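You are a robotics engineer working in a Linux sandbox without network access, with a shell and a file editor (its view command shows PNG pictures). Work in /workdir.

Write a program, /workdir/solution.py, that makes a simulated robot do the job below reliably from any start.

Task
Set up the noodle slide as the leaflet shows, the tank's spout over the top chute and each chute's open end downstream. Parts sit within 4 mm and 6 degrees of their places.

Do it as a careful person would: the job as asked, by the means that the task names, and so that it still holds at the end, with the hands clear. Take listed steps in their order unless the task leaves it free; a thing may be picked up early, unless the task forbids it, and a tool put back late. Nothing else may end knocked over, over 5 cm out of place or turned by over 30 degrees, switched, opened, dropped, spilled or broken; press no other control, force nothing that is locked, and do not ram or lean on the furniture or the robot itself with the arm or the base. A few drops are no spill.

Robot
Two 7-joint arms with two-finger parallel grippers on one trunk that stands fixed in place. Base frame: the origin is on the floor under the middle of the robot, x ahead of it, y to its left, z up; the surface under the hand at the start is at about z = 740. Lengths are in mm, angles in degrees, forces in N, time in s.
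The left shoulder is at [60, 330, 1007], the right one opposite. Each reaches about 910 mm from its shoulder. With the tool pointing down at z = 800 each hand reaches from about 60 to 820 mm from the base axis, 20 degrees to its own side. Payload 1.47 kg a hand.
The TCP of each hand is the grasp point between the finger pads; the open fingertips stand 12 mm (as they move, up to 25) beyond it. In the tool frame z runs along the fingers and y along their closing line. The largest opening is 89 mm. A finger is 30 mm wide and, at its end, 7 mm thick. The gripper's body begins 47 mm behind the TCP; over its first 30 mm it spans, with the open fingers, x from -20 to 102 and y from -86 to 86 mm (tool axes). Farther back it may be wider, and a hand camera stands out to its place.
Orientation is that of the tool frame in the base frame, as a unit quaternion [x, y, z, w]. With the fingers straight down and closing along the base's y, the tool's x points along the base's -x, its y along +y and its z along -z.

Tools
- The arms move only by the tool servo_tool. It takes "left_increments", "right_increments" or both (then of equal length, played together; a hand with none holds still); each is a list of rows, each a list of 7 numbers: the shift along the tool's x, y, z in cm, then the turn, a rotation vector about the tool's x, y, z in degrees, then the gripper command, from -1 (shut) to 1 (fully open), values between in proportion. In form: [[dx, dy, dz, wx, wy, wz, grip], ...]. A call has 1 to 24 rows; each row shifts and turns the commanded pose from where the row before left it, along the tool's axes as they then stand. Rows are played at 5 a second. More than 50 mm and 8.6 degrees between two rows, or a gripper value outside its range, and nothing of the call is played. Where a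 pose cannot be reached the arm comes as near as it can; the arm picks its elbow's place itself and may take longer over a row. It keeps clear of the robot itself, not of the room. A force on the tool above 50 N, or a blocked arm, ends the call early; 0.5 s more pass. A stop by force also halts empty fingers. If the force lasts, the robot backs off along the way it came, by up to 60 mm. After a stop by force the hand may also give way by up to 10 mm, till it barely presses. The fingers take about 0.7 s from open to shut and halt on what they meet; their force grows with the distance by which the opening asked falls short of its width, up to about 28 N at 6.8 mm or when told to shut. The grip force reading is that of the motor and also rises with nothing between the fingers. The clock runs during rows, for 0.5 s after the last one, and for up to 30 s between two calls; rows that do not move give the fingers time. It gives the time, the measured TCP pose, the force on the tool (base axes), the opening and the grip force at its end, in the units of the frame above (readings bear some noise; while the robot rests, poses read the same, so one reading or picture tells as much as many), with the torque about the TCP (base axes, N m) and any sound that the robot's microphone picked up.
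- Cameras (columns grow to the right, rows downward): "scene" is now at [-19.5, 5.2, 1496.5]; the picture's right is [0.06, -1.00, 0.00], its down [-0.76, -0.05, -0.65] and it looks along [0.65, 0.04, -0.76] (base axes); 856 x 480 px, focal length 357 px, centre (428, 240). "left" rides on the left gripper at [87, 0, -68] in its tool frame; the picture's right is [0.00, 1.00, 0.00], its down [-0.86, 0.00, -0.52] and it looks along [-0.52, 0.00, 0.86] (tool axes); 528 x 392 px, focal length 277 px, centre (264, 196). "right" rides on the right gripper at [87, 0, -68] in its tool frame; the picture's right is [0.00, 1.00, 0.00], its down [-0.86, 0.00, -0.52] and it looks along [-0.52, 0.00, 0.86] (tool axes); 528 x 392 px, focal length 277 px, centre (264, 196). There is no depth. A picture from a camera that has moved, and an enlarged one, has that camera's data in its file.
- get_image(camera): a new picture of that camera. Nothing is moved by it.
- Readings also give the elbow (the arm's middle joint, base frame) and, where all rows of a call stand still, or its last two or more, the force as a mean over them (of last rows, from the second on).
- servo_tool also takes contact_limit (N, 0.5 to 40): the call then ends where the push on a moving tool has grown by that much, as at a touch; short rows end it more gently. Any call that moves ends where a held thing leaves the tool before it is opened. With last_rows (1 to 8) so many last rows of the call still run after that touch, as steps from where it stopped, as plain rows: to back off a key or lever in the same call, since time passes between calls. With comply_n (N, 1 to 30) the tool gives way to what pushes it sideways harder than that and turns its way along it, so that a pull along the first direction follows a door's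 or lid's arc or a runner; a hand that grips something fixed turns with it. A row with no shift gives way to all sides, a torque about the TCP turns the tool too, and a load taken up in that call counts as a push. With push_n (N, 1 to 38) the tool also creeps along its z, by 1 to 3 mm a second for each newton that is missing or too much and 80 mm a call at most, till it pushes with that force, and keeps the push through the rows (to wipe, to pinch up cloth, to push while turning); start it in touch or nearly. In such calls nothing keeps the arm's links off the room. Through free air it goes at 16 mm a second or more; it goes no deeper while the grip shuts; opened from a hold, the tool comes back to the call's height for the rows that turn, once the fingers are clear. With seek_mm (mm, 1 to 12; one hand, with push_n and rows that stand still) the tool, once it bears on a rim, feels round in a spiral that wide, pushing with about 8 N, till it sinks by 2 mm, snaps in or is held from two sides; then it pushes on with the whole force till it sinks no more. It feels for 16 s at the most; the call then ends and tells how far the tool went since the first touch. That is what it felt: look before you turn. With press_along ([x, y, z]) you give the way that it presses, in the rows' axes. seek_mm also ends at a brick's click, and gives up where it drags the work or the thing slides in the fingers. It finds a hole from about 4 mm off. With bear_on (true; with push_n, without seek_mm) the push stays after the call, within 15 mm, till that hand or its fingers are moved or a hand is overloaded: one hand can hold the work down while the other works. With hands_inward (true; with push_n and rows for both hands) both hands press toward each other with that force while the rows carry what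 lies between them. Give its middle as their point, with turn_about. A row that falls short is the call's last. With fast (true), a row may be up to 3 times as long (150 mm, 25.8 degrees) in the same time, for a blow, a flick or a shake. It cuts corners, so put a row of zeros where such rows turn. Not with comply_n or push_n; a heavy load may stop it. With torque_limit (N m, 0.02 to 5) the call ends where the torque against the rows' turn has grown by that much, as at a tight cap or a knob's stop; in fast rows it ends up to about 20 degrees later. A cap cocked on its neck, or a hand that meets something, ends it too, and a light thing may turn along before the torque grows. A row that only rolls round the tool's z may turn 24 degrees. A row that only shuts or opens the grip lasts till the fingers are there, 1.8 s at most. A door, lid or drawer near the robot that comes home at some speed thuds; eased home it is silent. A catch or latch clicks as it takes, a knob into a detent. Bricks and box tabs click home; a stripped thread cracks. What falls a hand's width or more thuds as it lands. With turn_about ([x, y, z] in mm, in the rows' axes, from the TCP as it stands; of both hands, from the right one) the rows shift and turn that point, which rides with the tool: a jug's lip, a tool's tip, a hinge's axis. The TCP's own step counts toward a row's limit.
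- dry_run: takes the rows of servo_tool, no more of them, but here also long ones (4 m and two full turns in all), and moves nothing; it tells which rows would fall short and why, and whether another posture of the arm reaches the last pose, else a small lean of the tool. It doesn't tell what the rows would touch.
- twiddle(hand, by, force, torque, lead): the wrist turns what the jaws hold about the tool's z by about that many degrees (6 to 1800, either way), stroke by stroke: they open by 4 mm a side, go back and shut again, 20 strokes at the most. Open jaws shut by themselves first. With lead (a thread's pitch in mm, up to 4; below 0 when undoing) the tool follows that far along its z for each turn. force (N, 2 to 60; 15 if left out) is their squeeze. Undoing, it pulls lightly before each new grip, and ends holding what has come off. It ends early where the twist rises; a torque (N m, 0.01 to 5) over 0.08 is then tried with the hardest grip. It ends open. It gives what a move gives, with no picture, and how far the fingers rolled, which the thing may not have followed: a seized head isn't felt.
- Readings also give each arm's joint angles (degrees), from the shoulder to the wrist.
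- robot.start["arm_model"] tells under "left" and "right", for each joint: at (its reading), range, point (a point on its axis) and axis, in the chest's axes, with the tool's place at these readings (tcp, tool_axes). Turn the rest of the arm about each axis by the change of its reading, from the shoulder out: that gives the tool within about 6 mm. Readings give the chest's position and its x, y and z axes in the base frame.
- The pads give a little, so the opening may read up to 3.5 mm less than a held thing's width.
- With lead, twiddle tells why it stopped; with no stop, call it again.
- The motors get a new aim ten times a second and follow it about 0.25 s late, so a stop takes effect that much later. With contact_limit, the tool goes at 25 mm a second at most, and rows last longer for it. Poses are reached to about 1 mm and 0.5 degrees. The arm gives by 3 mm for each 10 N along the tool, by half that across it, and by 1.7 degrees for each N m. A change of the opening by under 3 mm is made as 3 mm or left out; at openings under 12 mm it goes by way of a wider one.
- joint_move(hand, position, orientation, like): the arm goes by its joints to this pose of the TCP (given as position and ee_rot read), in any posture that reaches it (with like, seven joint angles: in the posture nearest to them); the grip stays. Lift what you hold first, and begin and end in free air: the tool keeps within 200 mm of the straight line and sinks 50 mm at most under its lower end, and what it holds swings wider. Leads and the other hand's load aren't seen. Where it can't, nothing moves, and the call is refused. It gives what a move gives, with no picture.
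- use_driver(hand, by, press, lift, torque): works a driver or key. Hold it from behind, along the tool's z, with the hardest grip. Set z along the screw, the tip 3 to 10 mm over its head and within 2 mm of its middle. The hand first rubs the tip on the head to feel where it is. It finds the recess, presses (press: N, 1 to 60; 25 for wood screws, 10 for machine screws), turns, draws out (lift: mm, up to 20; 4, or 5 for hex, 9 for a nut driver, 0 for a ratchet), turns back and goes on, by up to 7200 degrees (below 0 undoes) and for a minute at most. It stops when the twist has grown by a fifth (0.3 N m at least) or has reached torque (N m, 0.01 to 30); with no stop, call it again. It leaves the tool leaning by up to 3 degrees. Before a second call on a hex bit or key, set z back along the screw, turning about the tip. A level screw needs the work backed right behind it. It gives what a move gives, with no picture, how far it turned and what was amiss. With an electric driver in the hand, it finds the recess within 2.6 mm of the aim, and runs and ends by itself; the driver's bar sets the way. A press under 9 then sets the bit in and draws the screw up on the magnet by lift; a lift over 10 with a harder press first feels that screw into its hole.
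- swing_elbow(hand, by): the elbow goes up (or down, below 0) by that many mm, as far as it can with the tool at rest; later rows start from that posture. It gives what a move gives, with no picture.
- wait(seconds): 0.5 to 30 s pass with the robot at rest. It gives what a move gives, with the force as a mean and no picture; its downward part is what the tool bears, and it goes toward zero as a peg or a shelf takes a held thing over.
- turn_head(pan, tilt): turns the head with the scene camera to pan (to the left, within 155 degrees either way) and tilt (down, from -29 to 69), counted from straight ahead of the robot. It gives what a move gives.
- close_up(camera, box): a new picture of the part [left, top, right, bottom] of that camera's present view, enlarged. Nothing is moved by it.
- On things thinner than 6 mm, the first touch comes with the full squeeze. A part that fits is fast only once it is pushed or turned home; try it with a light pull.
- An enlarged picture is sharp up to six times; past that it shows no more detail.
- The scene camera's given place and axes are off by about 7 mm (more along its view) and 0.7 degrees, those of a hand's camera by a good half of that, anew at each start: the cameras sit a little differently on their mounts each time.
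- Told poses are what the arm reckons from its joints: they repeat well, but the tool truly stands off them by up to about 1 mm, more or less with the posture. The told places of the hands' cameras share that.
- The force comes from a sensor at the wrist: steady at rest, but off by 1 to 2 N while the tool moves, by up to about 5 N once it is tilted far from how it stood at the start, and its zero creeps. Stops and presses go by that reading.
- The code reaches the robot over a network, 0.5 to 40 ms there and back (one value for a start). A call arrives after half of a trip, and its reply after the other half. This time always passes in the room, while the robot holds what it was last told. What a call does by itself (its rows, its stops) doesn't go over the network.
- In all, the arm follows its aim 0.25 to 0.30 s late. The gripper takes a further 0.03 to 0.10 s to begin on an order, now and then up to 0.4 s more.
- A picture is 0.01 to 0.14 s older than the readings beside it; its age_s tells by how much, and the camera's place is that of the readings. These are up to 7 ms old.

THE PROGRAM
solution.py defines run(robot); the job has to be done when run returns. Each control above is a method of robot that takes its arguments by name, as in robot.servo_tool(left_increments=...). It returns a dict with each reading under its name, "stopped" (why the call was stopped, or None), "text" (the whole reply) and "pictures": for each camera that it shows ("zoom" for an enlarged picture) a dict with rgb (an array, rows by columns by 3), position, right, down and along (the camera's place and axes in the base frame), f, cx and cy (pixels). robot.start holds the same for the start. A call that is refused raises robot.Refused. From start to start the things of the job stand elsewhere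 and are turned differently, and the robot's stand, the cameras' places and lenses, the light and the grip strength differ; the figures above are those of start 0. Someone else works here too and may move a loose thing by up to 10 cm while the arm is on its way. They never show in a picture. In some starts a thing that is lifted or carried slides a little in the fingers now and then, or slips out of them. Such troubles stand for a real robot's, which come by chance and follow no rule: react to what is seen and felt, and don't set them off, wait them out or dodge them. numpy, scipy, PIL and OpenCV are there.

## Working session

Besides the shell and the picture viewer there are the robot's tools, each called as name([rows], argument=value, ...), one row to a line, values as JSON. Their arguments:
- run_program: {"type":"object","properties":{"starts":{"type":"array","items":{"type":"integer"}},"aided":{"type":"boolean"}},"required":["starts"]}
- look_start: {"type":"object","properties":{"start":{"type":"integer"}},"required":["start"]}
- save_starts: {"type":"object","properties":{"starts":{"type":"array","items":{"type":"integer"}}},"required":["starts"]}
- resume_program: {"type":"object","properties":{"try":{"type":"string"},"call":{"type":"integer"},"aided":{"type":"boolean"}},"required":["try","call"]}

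Start 0 reads:
t: 0.0
left_position: [563.1, 338.5, 1000.2]
left_ee_rot: [0.0, 1.0, 0.0, 0.0]
left_ft_force: [0.0, 0.0, 0.0]
left_torque: [0.0, 0.0, 0.0]
left_gripper_width: 88.8
left_grasp_force: 0.0
left_joint angles: [108.8, -49.2, -81.7, 101.6, -48.6, 88.6, -147.0]
left_elbow: [179.1, 519.0, 1204.0]
right_position: [438.0, -149.7, 1039.8]
right_ee_rot: [0.001, 1.0, 0.0, 0.0]
right_ft_force: [0.0, 0.0, 0.0]
right_torque: [0.0, 0.0, 0.0]
right_gripper_width: 88.8
right_grasp_force: 0.0
right_joint angles: [83.2, -19.4, -49.9, 116.9, -15.2, 76.4, -141.3]
right_elbow: [91.9, -400.0, 1295.0]
chest position: [0.1, 0.0, 1007.1]
chest axes: [[1.0, -0.0004, 0.0], [0.0004, 1.0, 0.0], [0.0, 0.0, 1.0]]
head pan, tilt: [3.6, 49.6]
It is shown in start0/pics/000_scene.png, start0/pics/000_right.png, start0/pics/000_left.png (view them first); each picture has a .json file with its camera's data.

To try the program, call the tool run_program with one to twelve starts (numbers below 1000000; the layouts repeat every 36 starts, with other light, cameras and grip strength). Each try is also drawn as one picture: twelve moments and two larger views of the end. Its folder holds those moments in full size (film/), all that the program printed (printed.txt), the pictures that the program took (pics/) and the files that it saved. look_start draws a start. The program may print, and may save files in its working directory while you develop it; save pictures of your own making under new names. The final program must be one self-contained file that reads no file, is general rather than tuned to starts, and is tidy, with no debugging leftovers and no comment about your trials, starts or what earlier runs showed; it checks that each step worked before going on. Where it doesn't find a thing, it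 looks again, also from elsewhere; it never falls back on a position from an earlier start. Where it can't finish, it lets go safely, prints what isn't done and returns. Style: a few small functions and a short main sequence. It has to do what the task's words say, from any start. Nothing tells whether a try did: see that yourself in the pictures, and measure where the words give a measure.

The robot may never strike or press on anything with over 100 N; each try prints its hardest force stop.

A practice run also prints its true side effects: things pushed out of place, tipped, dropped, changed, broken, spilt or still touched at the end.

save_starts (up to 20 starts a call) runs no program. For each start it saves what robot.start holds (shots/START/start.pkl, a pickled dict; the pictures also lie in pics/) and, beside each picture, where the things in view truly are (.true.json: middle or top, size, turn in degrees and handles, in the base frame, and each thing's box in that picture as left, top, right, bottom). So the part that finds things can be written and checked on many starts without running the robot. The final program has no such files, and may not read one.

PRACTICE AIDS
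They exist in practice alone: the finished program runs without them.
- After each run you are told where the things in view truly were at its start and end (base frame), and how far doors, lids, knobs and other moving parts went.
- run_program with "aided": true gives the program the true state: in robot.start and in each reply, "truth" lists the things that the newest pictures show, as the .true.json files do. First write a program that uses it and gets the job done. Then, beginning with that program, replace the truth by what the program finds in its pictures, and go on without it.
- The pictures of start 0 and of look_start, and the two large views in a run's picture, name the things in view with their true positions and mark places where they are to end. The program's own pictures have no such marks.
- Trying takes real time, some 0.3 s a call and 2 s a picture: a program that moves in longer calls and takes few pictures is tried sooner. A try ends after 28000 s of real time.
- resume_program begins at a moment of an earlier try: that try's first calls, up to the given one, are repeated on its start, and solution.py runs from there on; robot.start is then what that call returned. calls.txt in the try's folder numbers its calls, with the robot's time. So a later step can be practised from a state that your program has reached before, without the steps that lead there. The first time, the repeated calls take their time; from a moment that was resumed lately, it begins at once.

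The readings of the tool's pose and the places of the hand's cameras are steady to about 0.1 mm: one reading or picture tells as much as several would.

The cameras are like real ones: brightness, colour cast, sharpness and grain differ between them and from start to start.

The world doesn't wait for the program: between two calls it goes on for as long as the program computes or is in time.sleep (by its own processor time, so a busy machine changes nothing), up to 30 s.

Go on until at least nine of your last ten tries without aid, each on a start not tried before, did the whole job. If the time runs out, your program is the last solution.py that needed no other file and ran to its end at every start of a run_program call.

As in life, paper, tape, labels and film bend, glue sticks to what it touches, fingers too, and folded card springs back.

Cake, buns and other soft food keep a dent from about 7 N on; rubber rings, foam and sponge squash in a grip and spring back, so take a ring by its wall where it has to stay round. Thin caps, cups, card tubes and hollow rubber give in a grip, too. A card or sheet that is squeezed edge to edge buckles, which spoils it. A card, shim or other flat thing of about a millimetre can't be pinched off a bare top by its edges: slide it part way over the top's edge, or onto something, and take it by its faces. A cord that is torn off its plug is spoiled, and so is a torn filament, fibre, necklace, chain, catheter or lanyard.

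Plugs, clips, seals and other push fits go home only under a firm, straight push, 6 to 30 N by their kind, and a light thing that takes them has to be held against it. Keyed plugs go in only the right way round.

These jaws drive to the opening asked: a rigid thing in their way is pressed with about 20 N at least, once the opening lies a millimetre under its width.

```bash
cd /workdir; ls -laR . | head -50; cat start0/pics/*.json; nproc; free -g; python3 -c "import cv2, scipy, numpy; print(cv2.__version__, scipy.__version__, numpy.__version__)"
```

```text
.:
total 16
drwxr-xr-x  4 agent agent 4096 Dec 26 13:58 .
drwxr-xr-x 22 root  root  4096 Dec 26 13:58 ..
drwxr-xr-x  2 agent agent 4096 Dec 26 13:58 pics
drwxr-xr-x  3 agent agent 4096 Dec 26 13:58 start0

./pics:
total 8
drwxr-xr-x 2 agent agent 4096 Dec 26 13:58 .
drwxr-xr-x 4 agent agent 4096 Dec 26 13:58 ..

./start0:
total 12
drwxr-xr-x 3 agent agent 4096 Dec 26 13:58 .
drwxr-xr-x 4 agent agent 4096 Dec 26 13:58 ..
drwxr-xr-x 2 agent agent 4096 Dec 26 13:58 pics

./start0/pics:
total 1220
drwxr-xr-x 2 agent agent   4096 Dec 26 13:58 .
drwxr-xr-x 3 agent agent   4096 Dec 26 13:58 ..
-rw-r--r-- 1 agent agent    189 Jan  1  1970 000_left.json
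-rw-r--r-- 1 agent agent 289400 Jan  1  1970 000_left.png
-rw-r--r-- 1 agent agent    194 Jan  1  1970 000_right.json
-rw-r--r-- 1 agent agent 342955 Jan  1  1970 000_right.png
-rw-r--r-- 1 agent agent    193 Jan  1  1970 000_scene.json
-rw-r--r-- 1 agent agent 593759 Jan  1  1970 000_scene.png
{"position": [476.2, 338.6, 1068.6], "right": [0.0006, 1.0, -0.0009], "down": [0.855, 0.0, 0.5186], "along": [0.5186, -0.0011, -0.855], "f": 276.6, "cx": 264.0, "cy": 196.0, "age_s": 0.089}{"position": [350.5, -149.6, 1107.5], "right": [0.0012, 1.0, -0.0006], "down": [0.8554, -0.0007, 0.518], "along": [0.518, -0.0011, -0.8554], "f": 276.6, "cx": 264.0, "cy": 196.0, "age_s": 0.099}{"position": [-19.5, 5.2, 1496.5], "right": [0.0629, -0.998, 0.0], "down": [-0.7603, -0.0479, -0.6478], "along": [0.6465, 0.0407, -0.7619], "f": 357.0, "cx": 428.0, "cy": 240.0, "age_s": 0.112}2
               total        used        free      shared  buff/cache   available
Mem:               3           0           3           0           0           3
Swap:              0           0           0
4.12.0 1.16.1 2.3.5
```

View /workdir/start0/pics/000_scene.png

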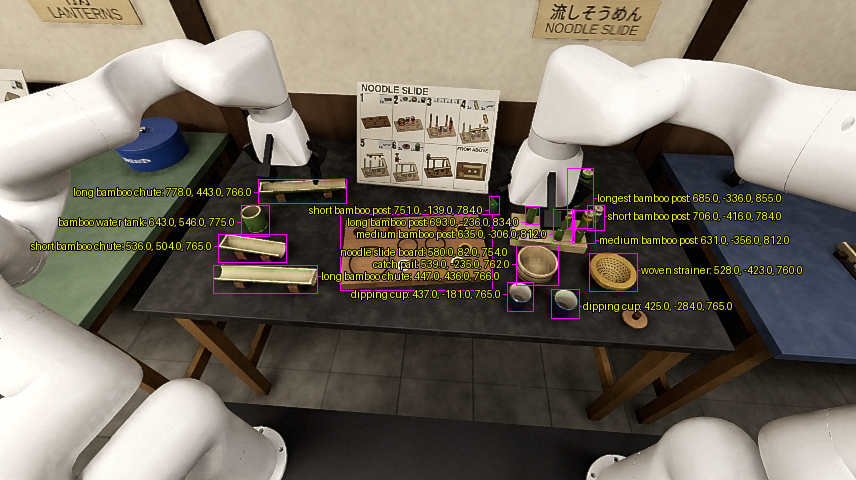

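View /workdir/start0/pics/000_right.png

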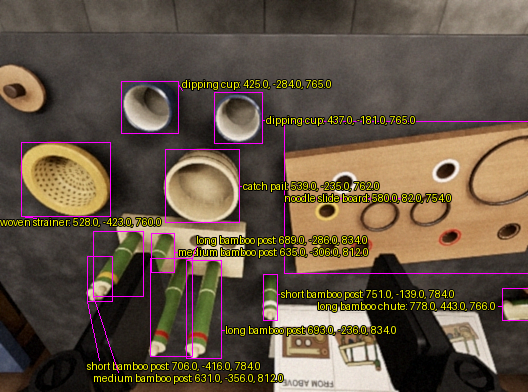

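View /workdir/start0/pics/000_left.png

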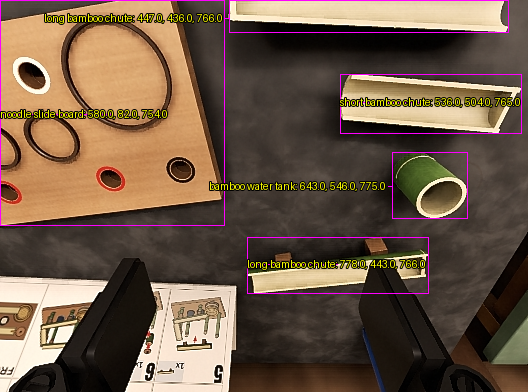

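save_starts(starts=[0,1,2,3,4,5,6,7,8,9,10,11,12,13,14,15,16,17,18,19])

```text
shots/0: start.pkl, pics/000_scene.true.json, pics/000_right.true.json, pics/000_left.true.json
shots/1: start.pkl, pics/000_scene.true.json, pics/000_right.true.json, pics/000_left.true.json
shots/2: start.pkl, pics/000_scene.true.json, pics/000_right.true.json, pics/000_left.true.json
shots/3: start.pkl, pics/000_scene.true.json, pics/000_right.true.json, pics/000_left.true.json
shots/4: start.pkl, pics/000_scene.true.json, pics/000_right.true.json, pics/000_left.true.json
shots/5: start.pkl, pics/000_scene.true.json, pics/000_right.true.json, pics/000_left.true.json
shots/6: start.pkl, pics/000_scene.true.json, pics/000_right.true.json, pics/000_left.true.json
shots/7: start.pkl, pics/000_scene.true.json, pics/000_right.true.json, pics/000_left.true.json
shots/8: start.pkl, pics/000_scene.true.json, pics/000_right.true.json, pics/000_left.true.json
shots/9: start.pkl, pics/000_scene.true.json, pics/000_right.true.json, pics/000_left.true.json
shots/10: start.pkl, pics/000_scene.true.json, pics/000_right.true.json, pics/000_left.true.json
shots/11: start.pkl, pics/000_scene.true.json, pics/000_right.true.json, pics/000_left.true.json
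shots/12: start.pkl, pics/000_scene.true.json, pics/000_right.true.json, pics/000_left.true.json
shots/13: start.pkl, pics/000_scene.true.json, pics/000_right.true.json, pics/000_left.true.json
shots/14: start.pkl, pics/000_scene.true.json, pics/000_right.true.json, pics/000_left.true.json
shots/15: start.pkl, pics/000_scene.true.json, pics/000_right.true.json, pics/000_left.true.json
shots/16: start.pkl, pics/000_scene.true.json, pics/000_right.true.json, pics/000_left.true.json
shots/17: start.pkl, pics/000_scene.true.json, pics/000_right.true.json, pics/000_left.true.json
shots/18: start.pkl, pics/000_scene.true.json, pics/000_right.true.json, pics/000_left.true.json
shots/19: start.pkl, pics/000_scene.true.json, pics/000_right.true.json, pics/000_left.true.json
```

look_start(start=1)

```text
t: 0.0
left_position: [441.4, 138.4, 1027.7]
left_ee_rot: [0.0, 1.0, 0.0, 0.0]
left_ft_force: [0.0, 0.0, 0.0]
left_torque: [0.0, 0.0, 0.0]
left_gripper_width: 88.7
left_grasp_force: 0.1
left_joint angles: [40.4, -10.2, -12.6, 117.6, -2.3, 72.4, -151.4]
left_elbow: [66.0, 340.0, 1304.0]
right_position: [328.5, -626.7, 1095.2]
right_ee_rot: [0.001, 1.0, 0.001, 0.0]
right_ft_force: [0.0, 0.0, 0.0]
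right_torque: [0.0, 0.0, 0.0]
right_gripper_width: 88.7
right_grasp_force: 0.0
right_joint angles: [-56.3, -15.0, 7.1, 111.4, 1.9, 83.6, 130.5]
right_elbow: [51.0, -304.9, 1303.1]
chest position: [-0.1, 0.0, 1006.9]
chest axes: [[1.0, 0.0, 0.0], [0.0, 1.0, 0.0], [0.0, 0.0, 1.0]]
head pan, tilt: [-6.0, 49.9]
pictures: runs/002_start1/pics/000_scene.png, runs/002_start1/pics/000_right.png, runs/002_start1/pics/000_left.png
```

```bash
cd /workdir; cat shots/0/pics/000_scene.true.json; echo; ls shots/0 shots/0/pics; python3 -c "
import pickle
s=pickle.load(open('shots/0/start.pkl','rb'))
for k,v in s.items():
    if k!='pictures': print(k, ':', v)
for k,v in s['pictures'].items():
    print(k,{a:(b if a!='rgb' else b.shape) for a,b in v.items()})
"
```

```text
{"time_s": 0.0, "things": [{"name": "noodle slide board", "centre": [580.0, 82.0, 754.0], "size": [380.0, 220.0, 29.0], "yaw": -82.0, "tilt": 0, "foot_top_z": [740.0, 769.0], "box": [340, 214, 492, 290]}, {"name": "short bamboo post", "centre": [706.0, -416.0, 784.0], "size": [24.0, 24.0, 88.0], "yaw": 63.0, "tilt": 0, "foot_top_z": [740.0, 827.0], "box": [587, 205, 604, 230]}, {"name": "short bamboo post", "centre": [751.0, -139.0, 784.0], "size": [24.0, 24.0, 88.0], "yaw": 142.0, "tilt": 0, "foot_top_z": [740.0, 827.0], "box": [489, 196, 499, 214]}, {"name": "medium bamboo post", "centre": [635.0, -306.0, 812.0], "size": [24.0, 24.0, 132.0], "yaw": -95.0, "tilt": 0, "foot_top_z": [746.0, 878.0], "box": [553, 209, 574, 241]}, {"name": "medium bamboo post", "centre": [631.0, -356.0, 812.0], "size": [24.0, 24.0, 132.0], "yaw": -95.0, "tilt": 0, "foot_top_z": [746.0, 878.0], "box": [572, 210, 595, 243]}, {"name": "long bamboo post", "centre": [693.0, -236.0, 834.0], "size": [24.0, 24.0, 176.0], "yaw": -95.0, "tilt": 0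, "foot_top_z": [746.0, 921.0], "box": [525, 206, 539, 224]}, {"name": "long bamboo post", "centre": [689.0, -286.0, 834.0], "size": [24.0, 24.0, 176.0], "yaw": -95.0, "tilt": 0, "foot_top_z": [746.0, 921.0]}, {"name": "longest bamboo post", "centre": [685.0, -336.0, 855.0], "size": [24.0, 24.0, 218.0], "yaw": -95.0, "tilt": 0, "foot_top_z": [746.0, 963.0], "box": [567, 168, 593, 228]}, {"name": "long bamboo chute", "centre": [778.0, 443.0, 766.0], "size": [250.0, 44.0, 53.0], "yaw": -77.0, "tilt": 0, "foot_top_z": [740.0, 793.0], "box": [258, 179, 346, 203]}, {"name": "short bamboo chute", "centre": [536.0, 504.0, 765.0], "size": [160.0, 44.0, 50.0], "yaw": -94.0, "tilt": 0, "foot_top_z": [740.0, 790.0], "box": [218, 234, 286, 262]}, {"name": "long bamboo chute", "centre": [447.0, 436.0, 766.0], "size": [250.0, 44.0, 53.0], "yaw": 88.0, "tilt": 0, "foot_top_z": [740.0, 793.0], "box": [213, 265, 317, 293]}, {"name": "catch pail", "centre": [539.0, -235.0, 762.0], "size": [100.0, 100.0, 45.0], "yaw": -89.0, "tilt": 0, "foot_top_z": [740.0, 785.0], "box": [516, 245, 558, 285]}, {"name": "woven strainer", "centre": [528.0, -423.0, 760.0], "size": [110.0, 110.0, 40.0], "yaw": 7.0, "tilt": 0, "foot_top_z": [740.0, 780.0], "box": [589, 253, 637, 291]}, {"name": "dipping cup", "centre": [437.0, -181.0, 765.0], "size": [56.0, 56.0, 50.0], "yaw": 80.0, "tilt": 0, "foot_top_z": [740.0, 790.0], "box": [507, 282, 533, 311]}, {"name": "dipping cup", "centre": [425.0, -284.0, 765.0], "size": [56.0, 56.0, 50.0], "yaw": 149.0, "tilt": 0, "foot_top_z": [740.0, 790.0], "box": [551, 289, 579, 318]}, {"name": "bamboo water tank", "centre": [643.0, 546.0, 775.0], "size": [87.0, 52.0, 70.0], "yaw": 40.0, "tilt": 0, "foot_top_z": [740.0, 810.0], "box": [241, 205, 269, 236]}]}
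shots/0:
pics
start.pkl

shots/0/pics:
000_left.json
000_left.png
000_left.true.json
000_right.json
000_right.png
000_right.true.json
000_scene.json
000_scene.png
000_scene.true.json
stopped : None
text : t: 0.0
left_position: [563.1, 338.5, 1000.2]
left_ee_rot: [0.0, 1.0, 0.0, 0.0]
left_ft_force: [0.0, 0.0, 0.0]
left_torque: [0.0, 0.0, 0.0]
left_gripper_width: 88.8
left_grasp_force: 0.0
left_joint angles: [108.8, -49.2, -81.7, 101.6, -48.6, 88.6, -147.0]
left_elbow: [179.1, 519.0, 1204.0]
right_position: [438.0, -149.7, 1039.8]
right_ee_rot: [0.001, 1.0, 0.0, 0.0]
right_ft_force: [0.0, 0.0, 0.0]
right_torque: [0.0, 0.0, 0.0]
right_gripper_width: 88.8
right_grasp_force: 0.0
right_joint angles: [83.2, -19.4, -49.9, 116.9, -15.2, 76.4, -141.3]
right_elbow: [91.9, -400.0, 1295.0]
chest position: [0.1, 0.0, 1007.1]
chest axes: [[1.0, -0.0004, 0.0], [0.0004, 1.0, 0.0], [0.0, 0.0, 1.0]]
head pan, tilt: [3.6, 49.6]
t : 0.0
left_position : [563.1, 338.5, 1000.2]
left_ee_rot : [0.0, 1.0, 0.0, 0.0]
left_ft_force : [0.0, 0.0, 0.0]
left_torque : [0.0, 0.0, 0.0]
left_gripper_width : 88.8
left_grasp_force : 0.0
left_joint angles : [108.8, -49.2, -81.7, 101.6, -48.6, 88.6, -147.0]
left_elbow : [179.1, 519.0, 1204.0]
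right_position : [438.0, -149.7, 1039.8]
right_ee_rot : [0.001, 1.0, 0.0, 0.0]
right_ft_force : [0.0, 0.0, 0.0]
right_torque : [0.0, 0.0, 0.0]
right_gripper_width : 88.8
right_grasp_force : 0.0
right_joint angles : [83.2, -19.4, -49.9, 116.9, -15.2, 76.4, -141.3]
right_elbow : [91.9, -400.0, 1295.0]
chest position : [0.1, 0.0, 1007.1]
chest axes : [[1.0, -0.0004, 0.0], [0.0004, 1.0, 0.0], [0.0, 0.0, 1.0]]
head pan, tilt : [3.6, 49.6]
arm_model : {'left': {'at': [108.81, -49.24, -81.67, 101.64, -48.58, 88.57, -146.96], 'range': [[-175.0, 175.0], [-116.0, 118.0], [-175.0, 175.0], [-3.0, 181.0], [-175.0, 175.0], [-95.0, 178.0], [-175.0, 175.0]], 'point': [[60.0, 330.0, 0.0], [60.0, 330.0, 0.0], [131.6, 540.1, 191.3], [179.1, 518.6, 197.1], [498.9, 380.0, 240.0], [498.9, 380.0, 240.0], [562.7, 338.5, 143.1]], 'axis': [[0.0, 0.0, -1.0], [0.9466, -0.3225, 0.0], [-0.2443, -0.717, -0.6529], [0.3455, 0.5648, -0.7495], [-0.8381, 0.545, 0.0243], [0.5451, 0.8383, 0.0002], [-0.0008, 0.0002, 1.0]], 'slides': [False, False, False, False, False, False, False], 'tcp': [562.8, 338.5, -6.7], 'tool_axes': [[-1.0, -0.0001, -0.0008], [-0.0001, 1.0, -0.0002], [0.0008, -0.0002, -1.0]]}, 'right': {'at': [83.25, -19.42, -49.95, 116.89, -15.18, 76.38, -141.34], 'range': [[-175.0, 175.0], [-116.0, 118.0], [-175.0, 175.0], [-3.0, 181.0], [-175.0, 175.0], [-95.0, 178.0], [-175.0, 175.0]], 'point': [[60.0, -330.0, 0.0], [60.0, -330.0, 0.0], [48.5, -426.7, 276.3], [92.2, -399.8, 287.6], [378.7, -196.9, 279.5], [378.7, -196.9, 279.5], [438.1, -149.5, 182.5]], 'axis': [[0.0, 0.0, 1.0], [-0.9931, 0.1176, 0.0], [-0.0391, -0.3302, 0.9431], [-0.5542, 0.7925, 0.2545], [0.7593, 0.6066, -0.2358], [-0.6242, 0.7813, 0.0], [-0.0002, -0.0002, -1.0]], 'slides': [False, False, False, False, False, False, False], 'tcp':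 [438.0, -149.5, 32.7], 'tool_axes': [[-1.0, 0.0006, 0.0002], [0.0006, 1.0, -0.0002], [-0.0002, -0.0002, -1.0]]}}
scene {'position': array([ -19.5,    5.2, 1496.5]), 'right': array([ 0.0629, -0.998 ,  0.    ]), 'down': array([-0.7603, -0.0479, -0.6478]), 'along': array([ 0.6465,  0.0407, -0.7619]), 'f': 357.0, 'cx': 428.0, 'cy': 240.0, 'age_s': 0.112, 'rgb': (480, 856, 3)}
right {'position': array([ 350.5, -149.6, 1107.5]), 'right': array([ 1.2e-03,  1.0e+00, -6.0e-04]), 'down': array([ 8.554e-01, -7.000e-04,  5.180e-01]), 'along': array([ 0.518 , -0.0011, -0.8554]), 'f': 276.6, 'cx': 264.0, 'cy': 196.0, 'age_s': 0.099, 'rgb': (392, 528, 3)}
left {'position': array([ 476.2,  338.6, 1068.6]), 'right': array([ 6.e-04,  1.e+00, -9.e-04]), 'down': array([0.855 , 0.    , 0.5186]), 'along': array([ 0.5186, -0.0011, -0.855 ]), 'f': 276.6, 'cx': 264.0, 'cy': 196.0, 'age_s': 0.089, 'rgb': (392, 528, 3)}
```

View /workdir/runs/002_start1/pics/000_scene.png

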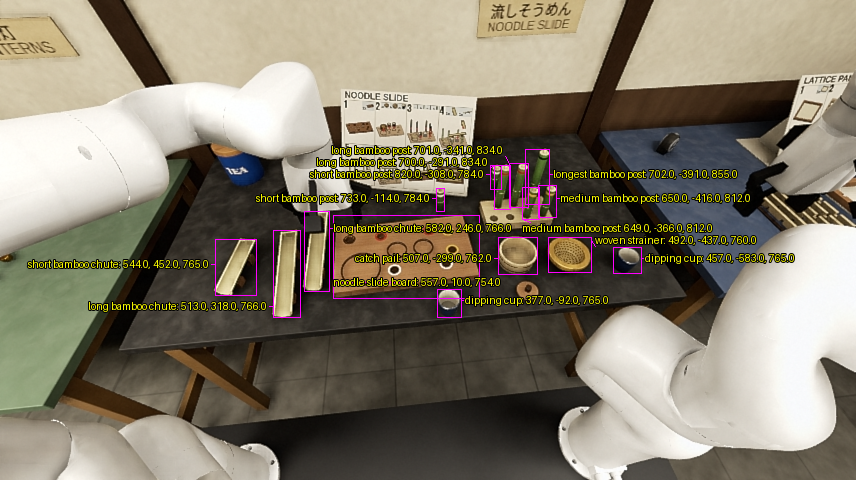

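View /workdir/shots/0/pics/000_scene.png

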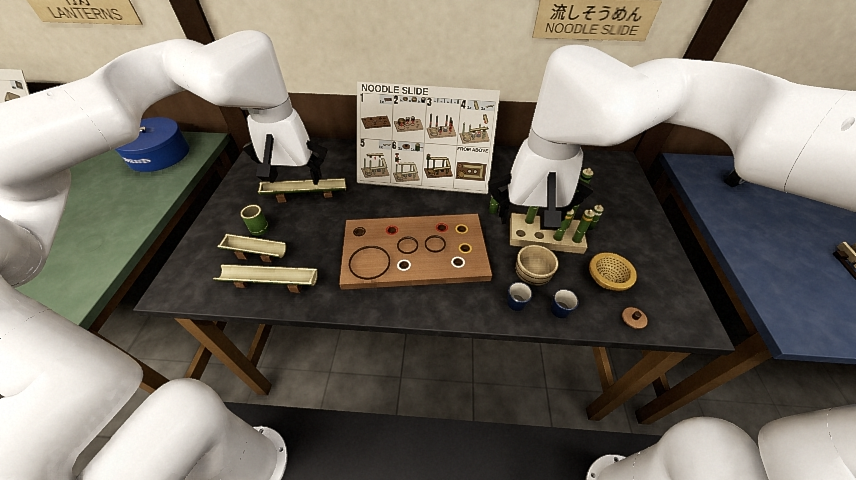

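```bash
cd /workdir; cat > solution.py <<'EOF'
import numpy as np
from PIL import Image
def run(robot):
    for i,box in enumerate([[350,75,510,200],[355,88,430,145],[425,88,502,145],[355,135,430,195],[420,135,500,197],[335,200,500,295],[200,170,360,300],[490,160,660,330]]):
        r=robot.close_up(camera='scene',box=box)
        print(r['text'])
        for k,p in r['pictures'].items():
            print(k,{a:(b if a!='rgb' else b.shape) for a,b in p.items()})
    print([m for m in dir(robot) if not m.startswith('_')])
    print(robot.start.keys())
    print(robot.start.get('truth'))
EOF
python3 - <<'EOF'
from PIL import Image
ims=[Image.open(f'/workdir/shots/{i}/pics/000_scene.png').crop((100,40,760,380)) for i in range(20)]
for k in range(0,20,6):
    W=Image.new('RGB',(1320,1020))
    for j,im in enumerate(ims[k:k+6]):
        W.paste(im,((j%2)*660,(j//2)*340))
    W.save(f'/workdir/pics/m{k}.png')
EOF
```

```text
(no output)
```

run_program(starts=[0], aided=true)

```text
start 0: the program ran to its end; ended at 0 s after 8 calls; force stops 0; side effects: none; picture: runs/003_start0/film.png
truly, at the start (base frame, mm): noodle slide board middle [580.0, 82.0, 754.0], turned -82.0 degrees; short bamboo post middle [706.0, -416.0, 784.0], turned 63.0 degrees; short bamboo post middle [751.0, -139.0, 784.0], turned 142.0 degrees; medium bamboo post middle [635.0, -306.0, 812.0], turned -95.0 degrees; medium bamboo post middle [631.0, -356.0, 812.0], turned -95.0 degrees; long bamboo post middle [693.0, -236.0, 834.0], turned -95.0 degrees; long bamboo post middle [689.0, -286.0, 834.0], turned -95.0 degrees; longest bamboo post middle [685.0, -336.0, 855.0], turned -95.0 degrees; long bamboo chute middle [778.0, 443.0, 766.0], turned -77.0 degrees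; short bamboo chute middle [536.0, 504.0, 765.0], turned -94.0 degrees; long bamboo chute middle [447.0, 436.0, 766.0], turned 88.0 degrees; catch pail middle [539.0, -235.0, 762.0], turned -89.0 degrees; woven strainer middle [528.0, -423.0, 760.0], turned 7.0 degrees; dipping cup middle [437.0, -181.0, 765.0], turned 80.0 degrees; dipping cup middle [425.0, -284.0, 765.0], turned 149.0 degrees; bamboo water tank middle [643.0, 546.0, 775.0], turned 40.0 degrees
truly, at the end (base frame, mm): noodle slide board middle [580.0, 82.0, 754.0], turned -82.0 degrees; short bamboo post middle [706.0, -416.0, 784.0], turned 63.0 degrees; short bamboo post middle [751.0, -139.0, 784.0], turned 142.0 degrees; medium bamboo post middle [635.0, -306.0, 812.0], turned -95.0 degrees; medium bamboo post middle [631.0, -356.0, 812.0], turned -95.0 degrees; long bamboo post middle [693.0, -236.0, 834.0], turned -95.0 degrees; long bamboo post middle [689.0, -286.0, 834.0], turned -95.0 degrees; longest bamboo post middle [685.0, -336.0, 855.0], turned -95.0 degrees; long bamboo chute middle [778.0, 443.0, 766.0], turned -77.0 degrees; short bamboo chute middle [536.0, 504.0, 765.0], turned -94.0 degrees; long bamboo chute middle [447.0, 436.0, 766.0], turned 88.0 degrees; catch pail middle [539.0, -235.0, 762.0], turned -89.0 degrees; woven strainer middle [528.0, -423.0, 760.0], turned 7.0 degrees; dipping cup middle [437.0, -181.0, 765.0], turned 80.0 degrees; dipping cup middle [425.0, -284.0, 765.0], turned 149.0 degrees; bamboo water tank middle [643.0, 546.0, 775.0], turned 40.0 degrees
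h', 'right_grasp_force', 'right_joint angles', 'right_elbow', 'chest position', 'chest axes', 'head pan, tilt', 'truth', 'pictures', 'arm_model'])
[{'name': 'noodle slide board', 'centre': [580.0, 82.0, 754.0], 'size': [380.0, 220.0, 29.0], 'yaw': -82.0, 'tilt': 0, 'foot_top_z': [740.0, 769.0]}, {'name': 'short bamboo post', 'centre': [706.0, -416.0, 784.0], 'size': [24.0, 24.0, 88.0], 'yaw': 63.0, 'tilt': 0, 'foot_top_z': [740.0, 827.0]}, {'name': 'short bamboo post', 'centre': [751.0, -139.0, 784.0], 'size': [24.0, 24.0, 88.0], 'yaw': 142.0, 'tilt': 0, 'foot_top_z': [740.0, 827.0]}, {'name': 'medium bamboo post', 'centre': [635.0, -306.0, 812.0], 'size': [24.0, 24.0, 132.0], 'yaw': -95.0, 'tilt': 0, 'foot_top_z': [746.0, 878.0]}, {'name': 'medium bamboo post', 'centre': [631.0, -356.0, 812.0], 'size': [24.0, 24.0, 132.0], 'yaw': -95.0, 'tilt': 0, 'foot_top_z': [746.0, 878.0]}, {'name': 'long bamboo post', 'centre': [693.0, -236.0, 834.0], 'size': [24.0, 24.0, 176.0], 'yaw': -95.0, 'tilt': 0, 'foot_top_z': [746.0, 921.0]}, {'name': 'long bamboo post', 'centre': [689.0, -286.0, 834.0], 'size': [24.0, 24.0, 176.0], 'yaw': -95.0, 'tilt': 0, 'foot_top_z': [746.0, 921.0]}, {'name': 'longest bamboo post', 'centre': [685.0, -336.0, 855.0], 'size': [24.0, 24.0, 218.0], 'yaw': -95.0, 'tilt': 0, 'foot_top_z': [746.0, 963.0]}, {'name': 'long bamboo chute', 'centre': [778.0, 443.0, 766.0], 'size': [250.0, 44.0, 53.0], 'yaw': -77.0, 'tilt': 0, 'foot_top_z': [740.0, 793.0]}, {'name': 'short bamboo chute', 'centre': [536.0, 504.0, 765.0], 'size': [160.0, 44.0, 50.0], 'yaw': -94.0, 'tilt': 0, 'foot_top_z': [740.0, 790.0]}, {'name': 'long bamboo chute', 'centre': [447.0, 436.0, 766.0], 'size': [250.0, 44.0, 53.0], 'yaw': 88.0, 'tilt': 0, 'foot_top_z': [740.0, 793.0]}, {'name': 'catch pail',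 'centre': [539.0, -235.0, 762.0], 'size': [100.0, 100.0, 45.0], 'yaw': -89.0, 'tilt': 0, 'foot_top_z': [740.0, 785.0]}, {'name': 'woven strainer', 'centre': [528.0, -423.0, 760.0], 'size': [110.0, 110.0, 40.0], 'yaw': 7.0, 'tilt': 0, 'foot_top_z': [740.0, 780.0]}, {'name': 'dipping cup', 'centre': [437.0, -181.0, 765.0], 'size': [56.0, 56.0, 50.0], 'yaw': 80.0, 'tilt': 0, 'foot_top_z': [740.0, 790.0]}, {'name': 'dipping cup', 'centre': [425.0, -284.0, 765.0], 'size': [56.0, 56.0, 50.0], 'yaw': 149.0, 'tilt': 0, 'foot_top_z': [740.0, 790.0]}, {'name': 'bamboo water tank', 'centre': [643.0, 546.0, 775.0], 'size': [87.0, 52.0, 70.0], 'yaw': 40.0, 'tilt': 0, 'foot_top_z': [740.0, 810.0]}]
```

```bash
cd /workdir; ls -R runs/003_start0 | head -60; cat runs/003_start0/printed.txt | head -40 | cut -c1-400; cat runs/003_start0/calls.txt
```

```text
runs/003_start0:
calls.txt
film
film.png
pics
printed.txt
solution.py

runs/003_start0/film:
00_0s.png
01_0s.png
02_0s.png
03_0s.png
04_0s.png
05_0s.png
06_0s.png
07_0s.png
08_0s.png
09_0s.png
10_0s.png
11_0s.png

runs/003_start0/pics:
000_left.json
000_left.png
000_right.json
000_right.png
000_scene.json
000_scene.png
001_zoom.json
001_zoom.png
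002_zoom.json
002_zoom.png
003_zoom.json
003_zoom.png
004_zoom.json
004_zoom.png
005_zoom.json
005_zoom.png
006_zoom.json
006_zoom.png
007_zoom.json
007_zoom.png
008_zoom.json
008_zoom.png
3.84 times; it has an f, cx and cy of its own
zoom {'position': array([ -19.5,    5.2, 1496.5]), 'right': array([ 0.0631, -0.998 ,  0.    ]), 'down': array([-0.7603, -0.0481, -0.6478]), 'along': array([ 0.6465,  0.0409, -0.7619]), 'f': 1370.7, 'cx': 420.3, 'cy': 633.6, 'age_s': 0.109, 'rgb': (480, 856, 3)}
8.42 times; it has an f, cx and cy of its own
zoom {'position': array([ -19.5,    5.2, 1496.5]), 'right': array([ 0.0632, -0.998 ,  0.    ]), 'down': array([-0.7603, -0.0482, -0.6478]), 'along': array([ 0.6465,  0.041 , -0.7619]), 'f': 3006.0, 'cx': 726.9, 'cy': 1280.0, 'age_s': 0.106, 'rgb': (480, 856, 3)}
8.42 times; it has an f, cx and cy of its own
zoom {'position': array([ -19.5,    5.2, 1496.5]), 'right': array([ 0.0633, -0.998 ,  0.    ]), 'down': array([-0.7603, -0.0482, -0.6478]), 'along': array([ 0.6465,  0.041 , -0.7619]), 'f': 3006.0, 'cx': 129.1, 'cy': 1280.0, 'age_s': 0.103, 'rgb': (480, 856, 3)}
8.00 times; it has an f, cx and cy of its own
zoom {'position': array([ -19.5,    5.2, 1496.5]), 'right': array([ 0.0633, -0.998 ,  0.    ]), 'down': array([-0.7603, -0.0482, -0.6478]), 'along': array([ 0.6465,  0.041 , -0.7619]), 'f': 2855.7, 'cx': 712.0, 'cy': 840.0, 'age_s': 0.089, 'rgb': (480, 856, 3)}
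7.74 times; it has an f, cx and cy of its own
zoom {'position': array([ -19.5,    5.2, 1496.5]), 'right': array([ 0.0633, -0.998 ,  0.    ]), 'down': array([-0.7603, -0.0483, -0.6478]), 'along': array([ 0.6465,  0.041 , -0.7619]), 'f': 2763.6, 'cx': 180.3, 'cy': 812.9, 'age_s': 0.119, 'rgb': (480, 856, 3)}
5.05 times; it has an f, cx and cy of its own
zoom {'position': array([ -19.5,    5.2, 1496.5]), 'right': array([ 0.0633, -0.998 ,  0.    ]), 'down': array([-0.7603, -0.0483, -0.6478]), 'along': array([ 0.6465,  0.041 , -0.7619]), 'f': 1803.6, 'cx': 481.1, 'cy': 202.1, 'age_s': 0.106, 'rgb': (480, 856, 3)}
3.69 times; it has an f, cx and cy of its own
zoom {'position': array([ -19.5,    5.2, 1496.5]), 'right': array([ 0.0633, -0.998 ,  0.    ]), 'down': array([-0.7603, -0.0483, -0.6478]), 'along': array([ 0.6465,  0.041 , -0.7618]), 'f': 1318.0, 'cx': 974.5, 'cy': 258.5, 'age_s': 0.103, 'rgb': (480, 856, 3)}
2.82 times; it has an f, cx and cy of its own
zoom {'position': array([ -19.5,    5.2, 1496.5]), 'right': array([ 0.0633, -0.998 ,  0.    ]), 'down': array([-0.7603, -0.0482, -0.6478]), 'along': array([ 0.6465,  0.041 , -0.7618]), 'f': 1007.9, 'cx': 12.9, 'cy': 225.9, 'age_s': 0.1, 'rgb': (480, 856, 3)}
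['Refused', 'start']
dict_keys(['stopped', 'text', 't', 'left_position', 'left_ee_rot', 'left_ft_force', 'left_torque', 'left_gripper_width', 'left_grasp_force', 'left_joint angles', 'left_elbow', 'right_position', 'right_ee_rot', 'right_ft_force', 'right_torque', 'right_gripper_width', 'right_grasp_force', 'right_joint angles', 'right_elbow', 'chest position', 'chest axes', 'head pan, tilt', 'truth', 'pictures', 'arm
[{'name': 'noodle slide board', 'centre': [580.0, 82.0, 754.0], 'size': [380.0, 220.0, 29.0], 'yaw': -82.0, 'tilt': 0, 'foot_top_z': [740.0, 769.0]}, {'name': 'short bamboo post', 'centre': [706.0, -416.0, 784.0], 'size': [24.0, 24.0, 88.0], 'yaw': 63.0, 'tilt': 0, 'foot_top_z': [740.0, 827.0]}, {'name': 'short bamboo post', 'centre': [751.0, -139.0, 784.0], 'size': [24.0, 24.0, 88.0], 'yaw': 142.
1 0.0 s close_up
2 0.1 s close_up
3 0.1 s close_up
4 0.1 s close_up
5 0.1 s close_up
6 0.2 s close_up
7 0.2 s close_up
8 0.2 s close_up
```

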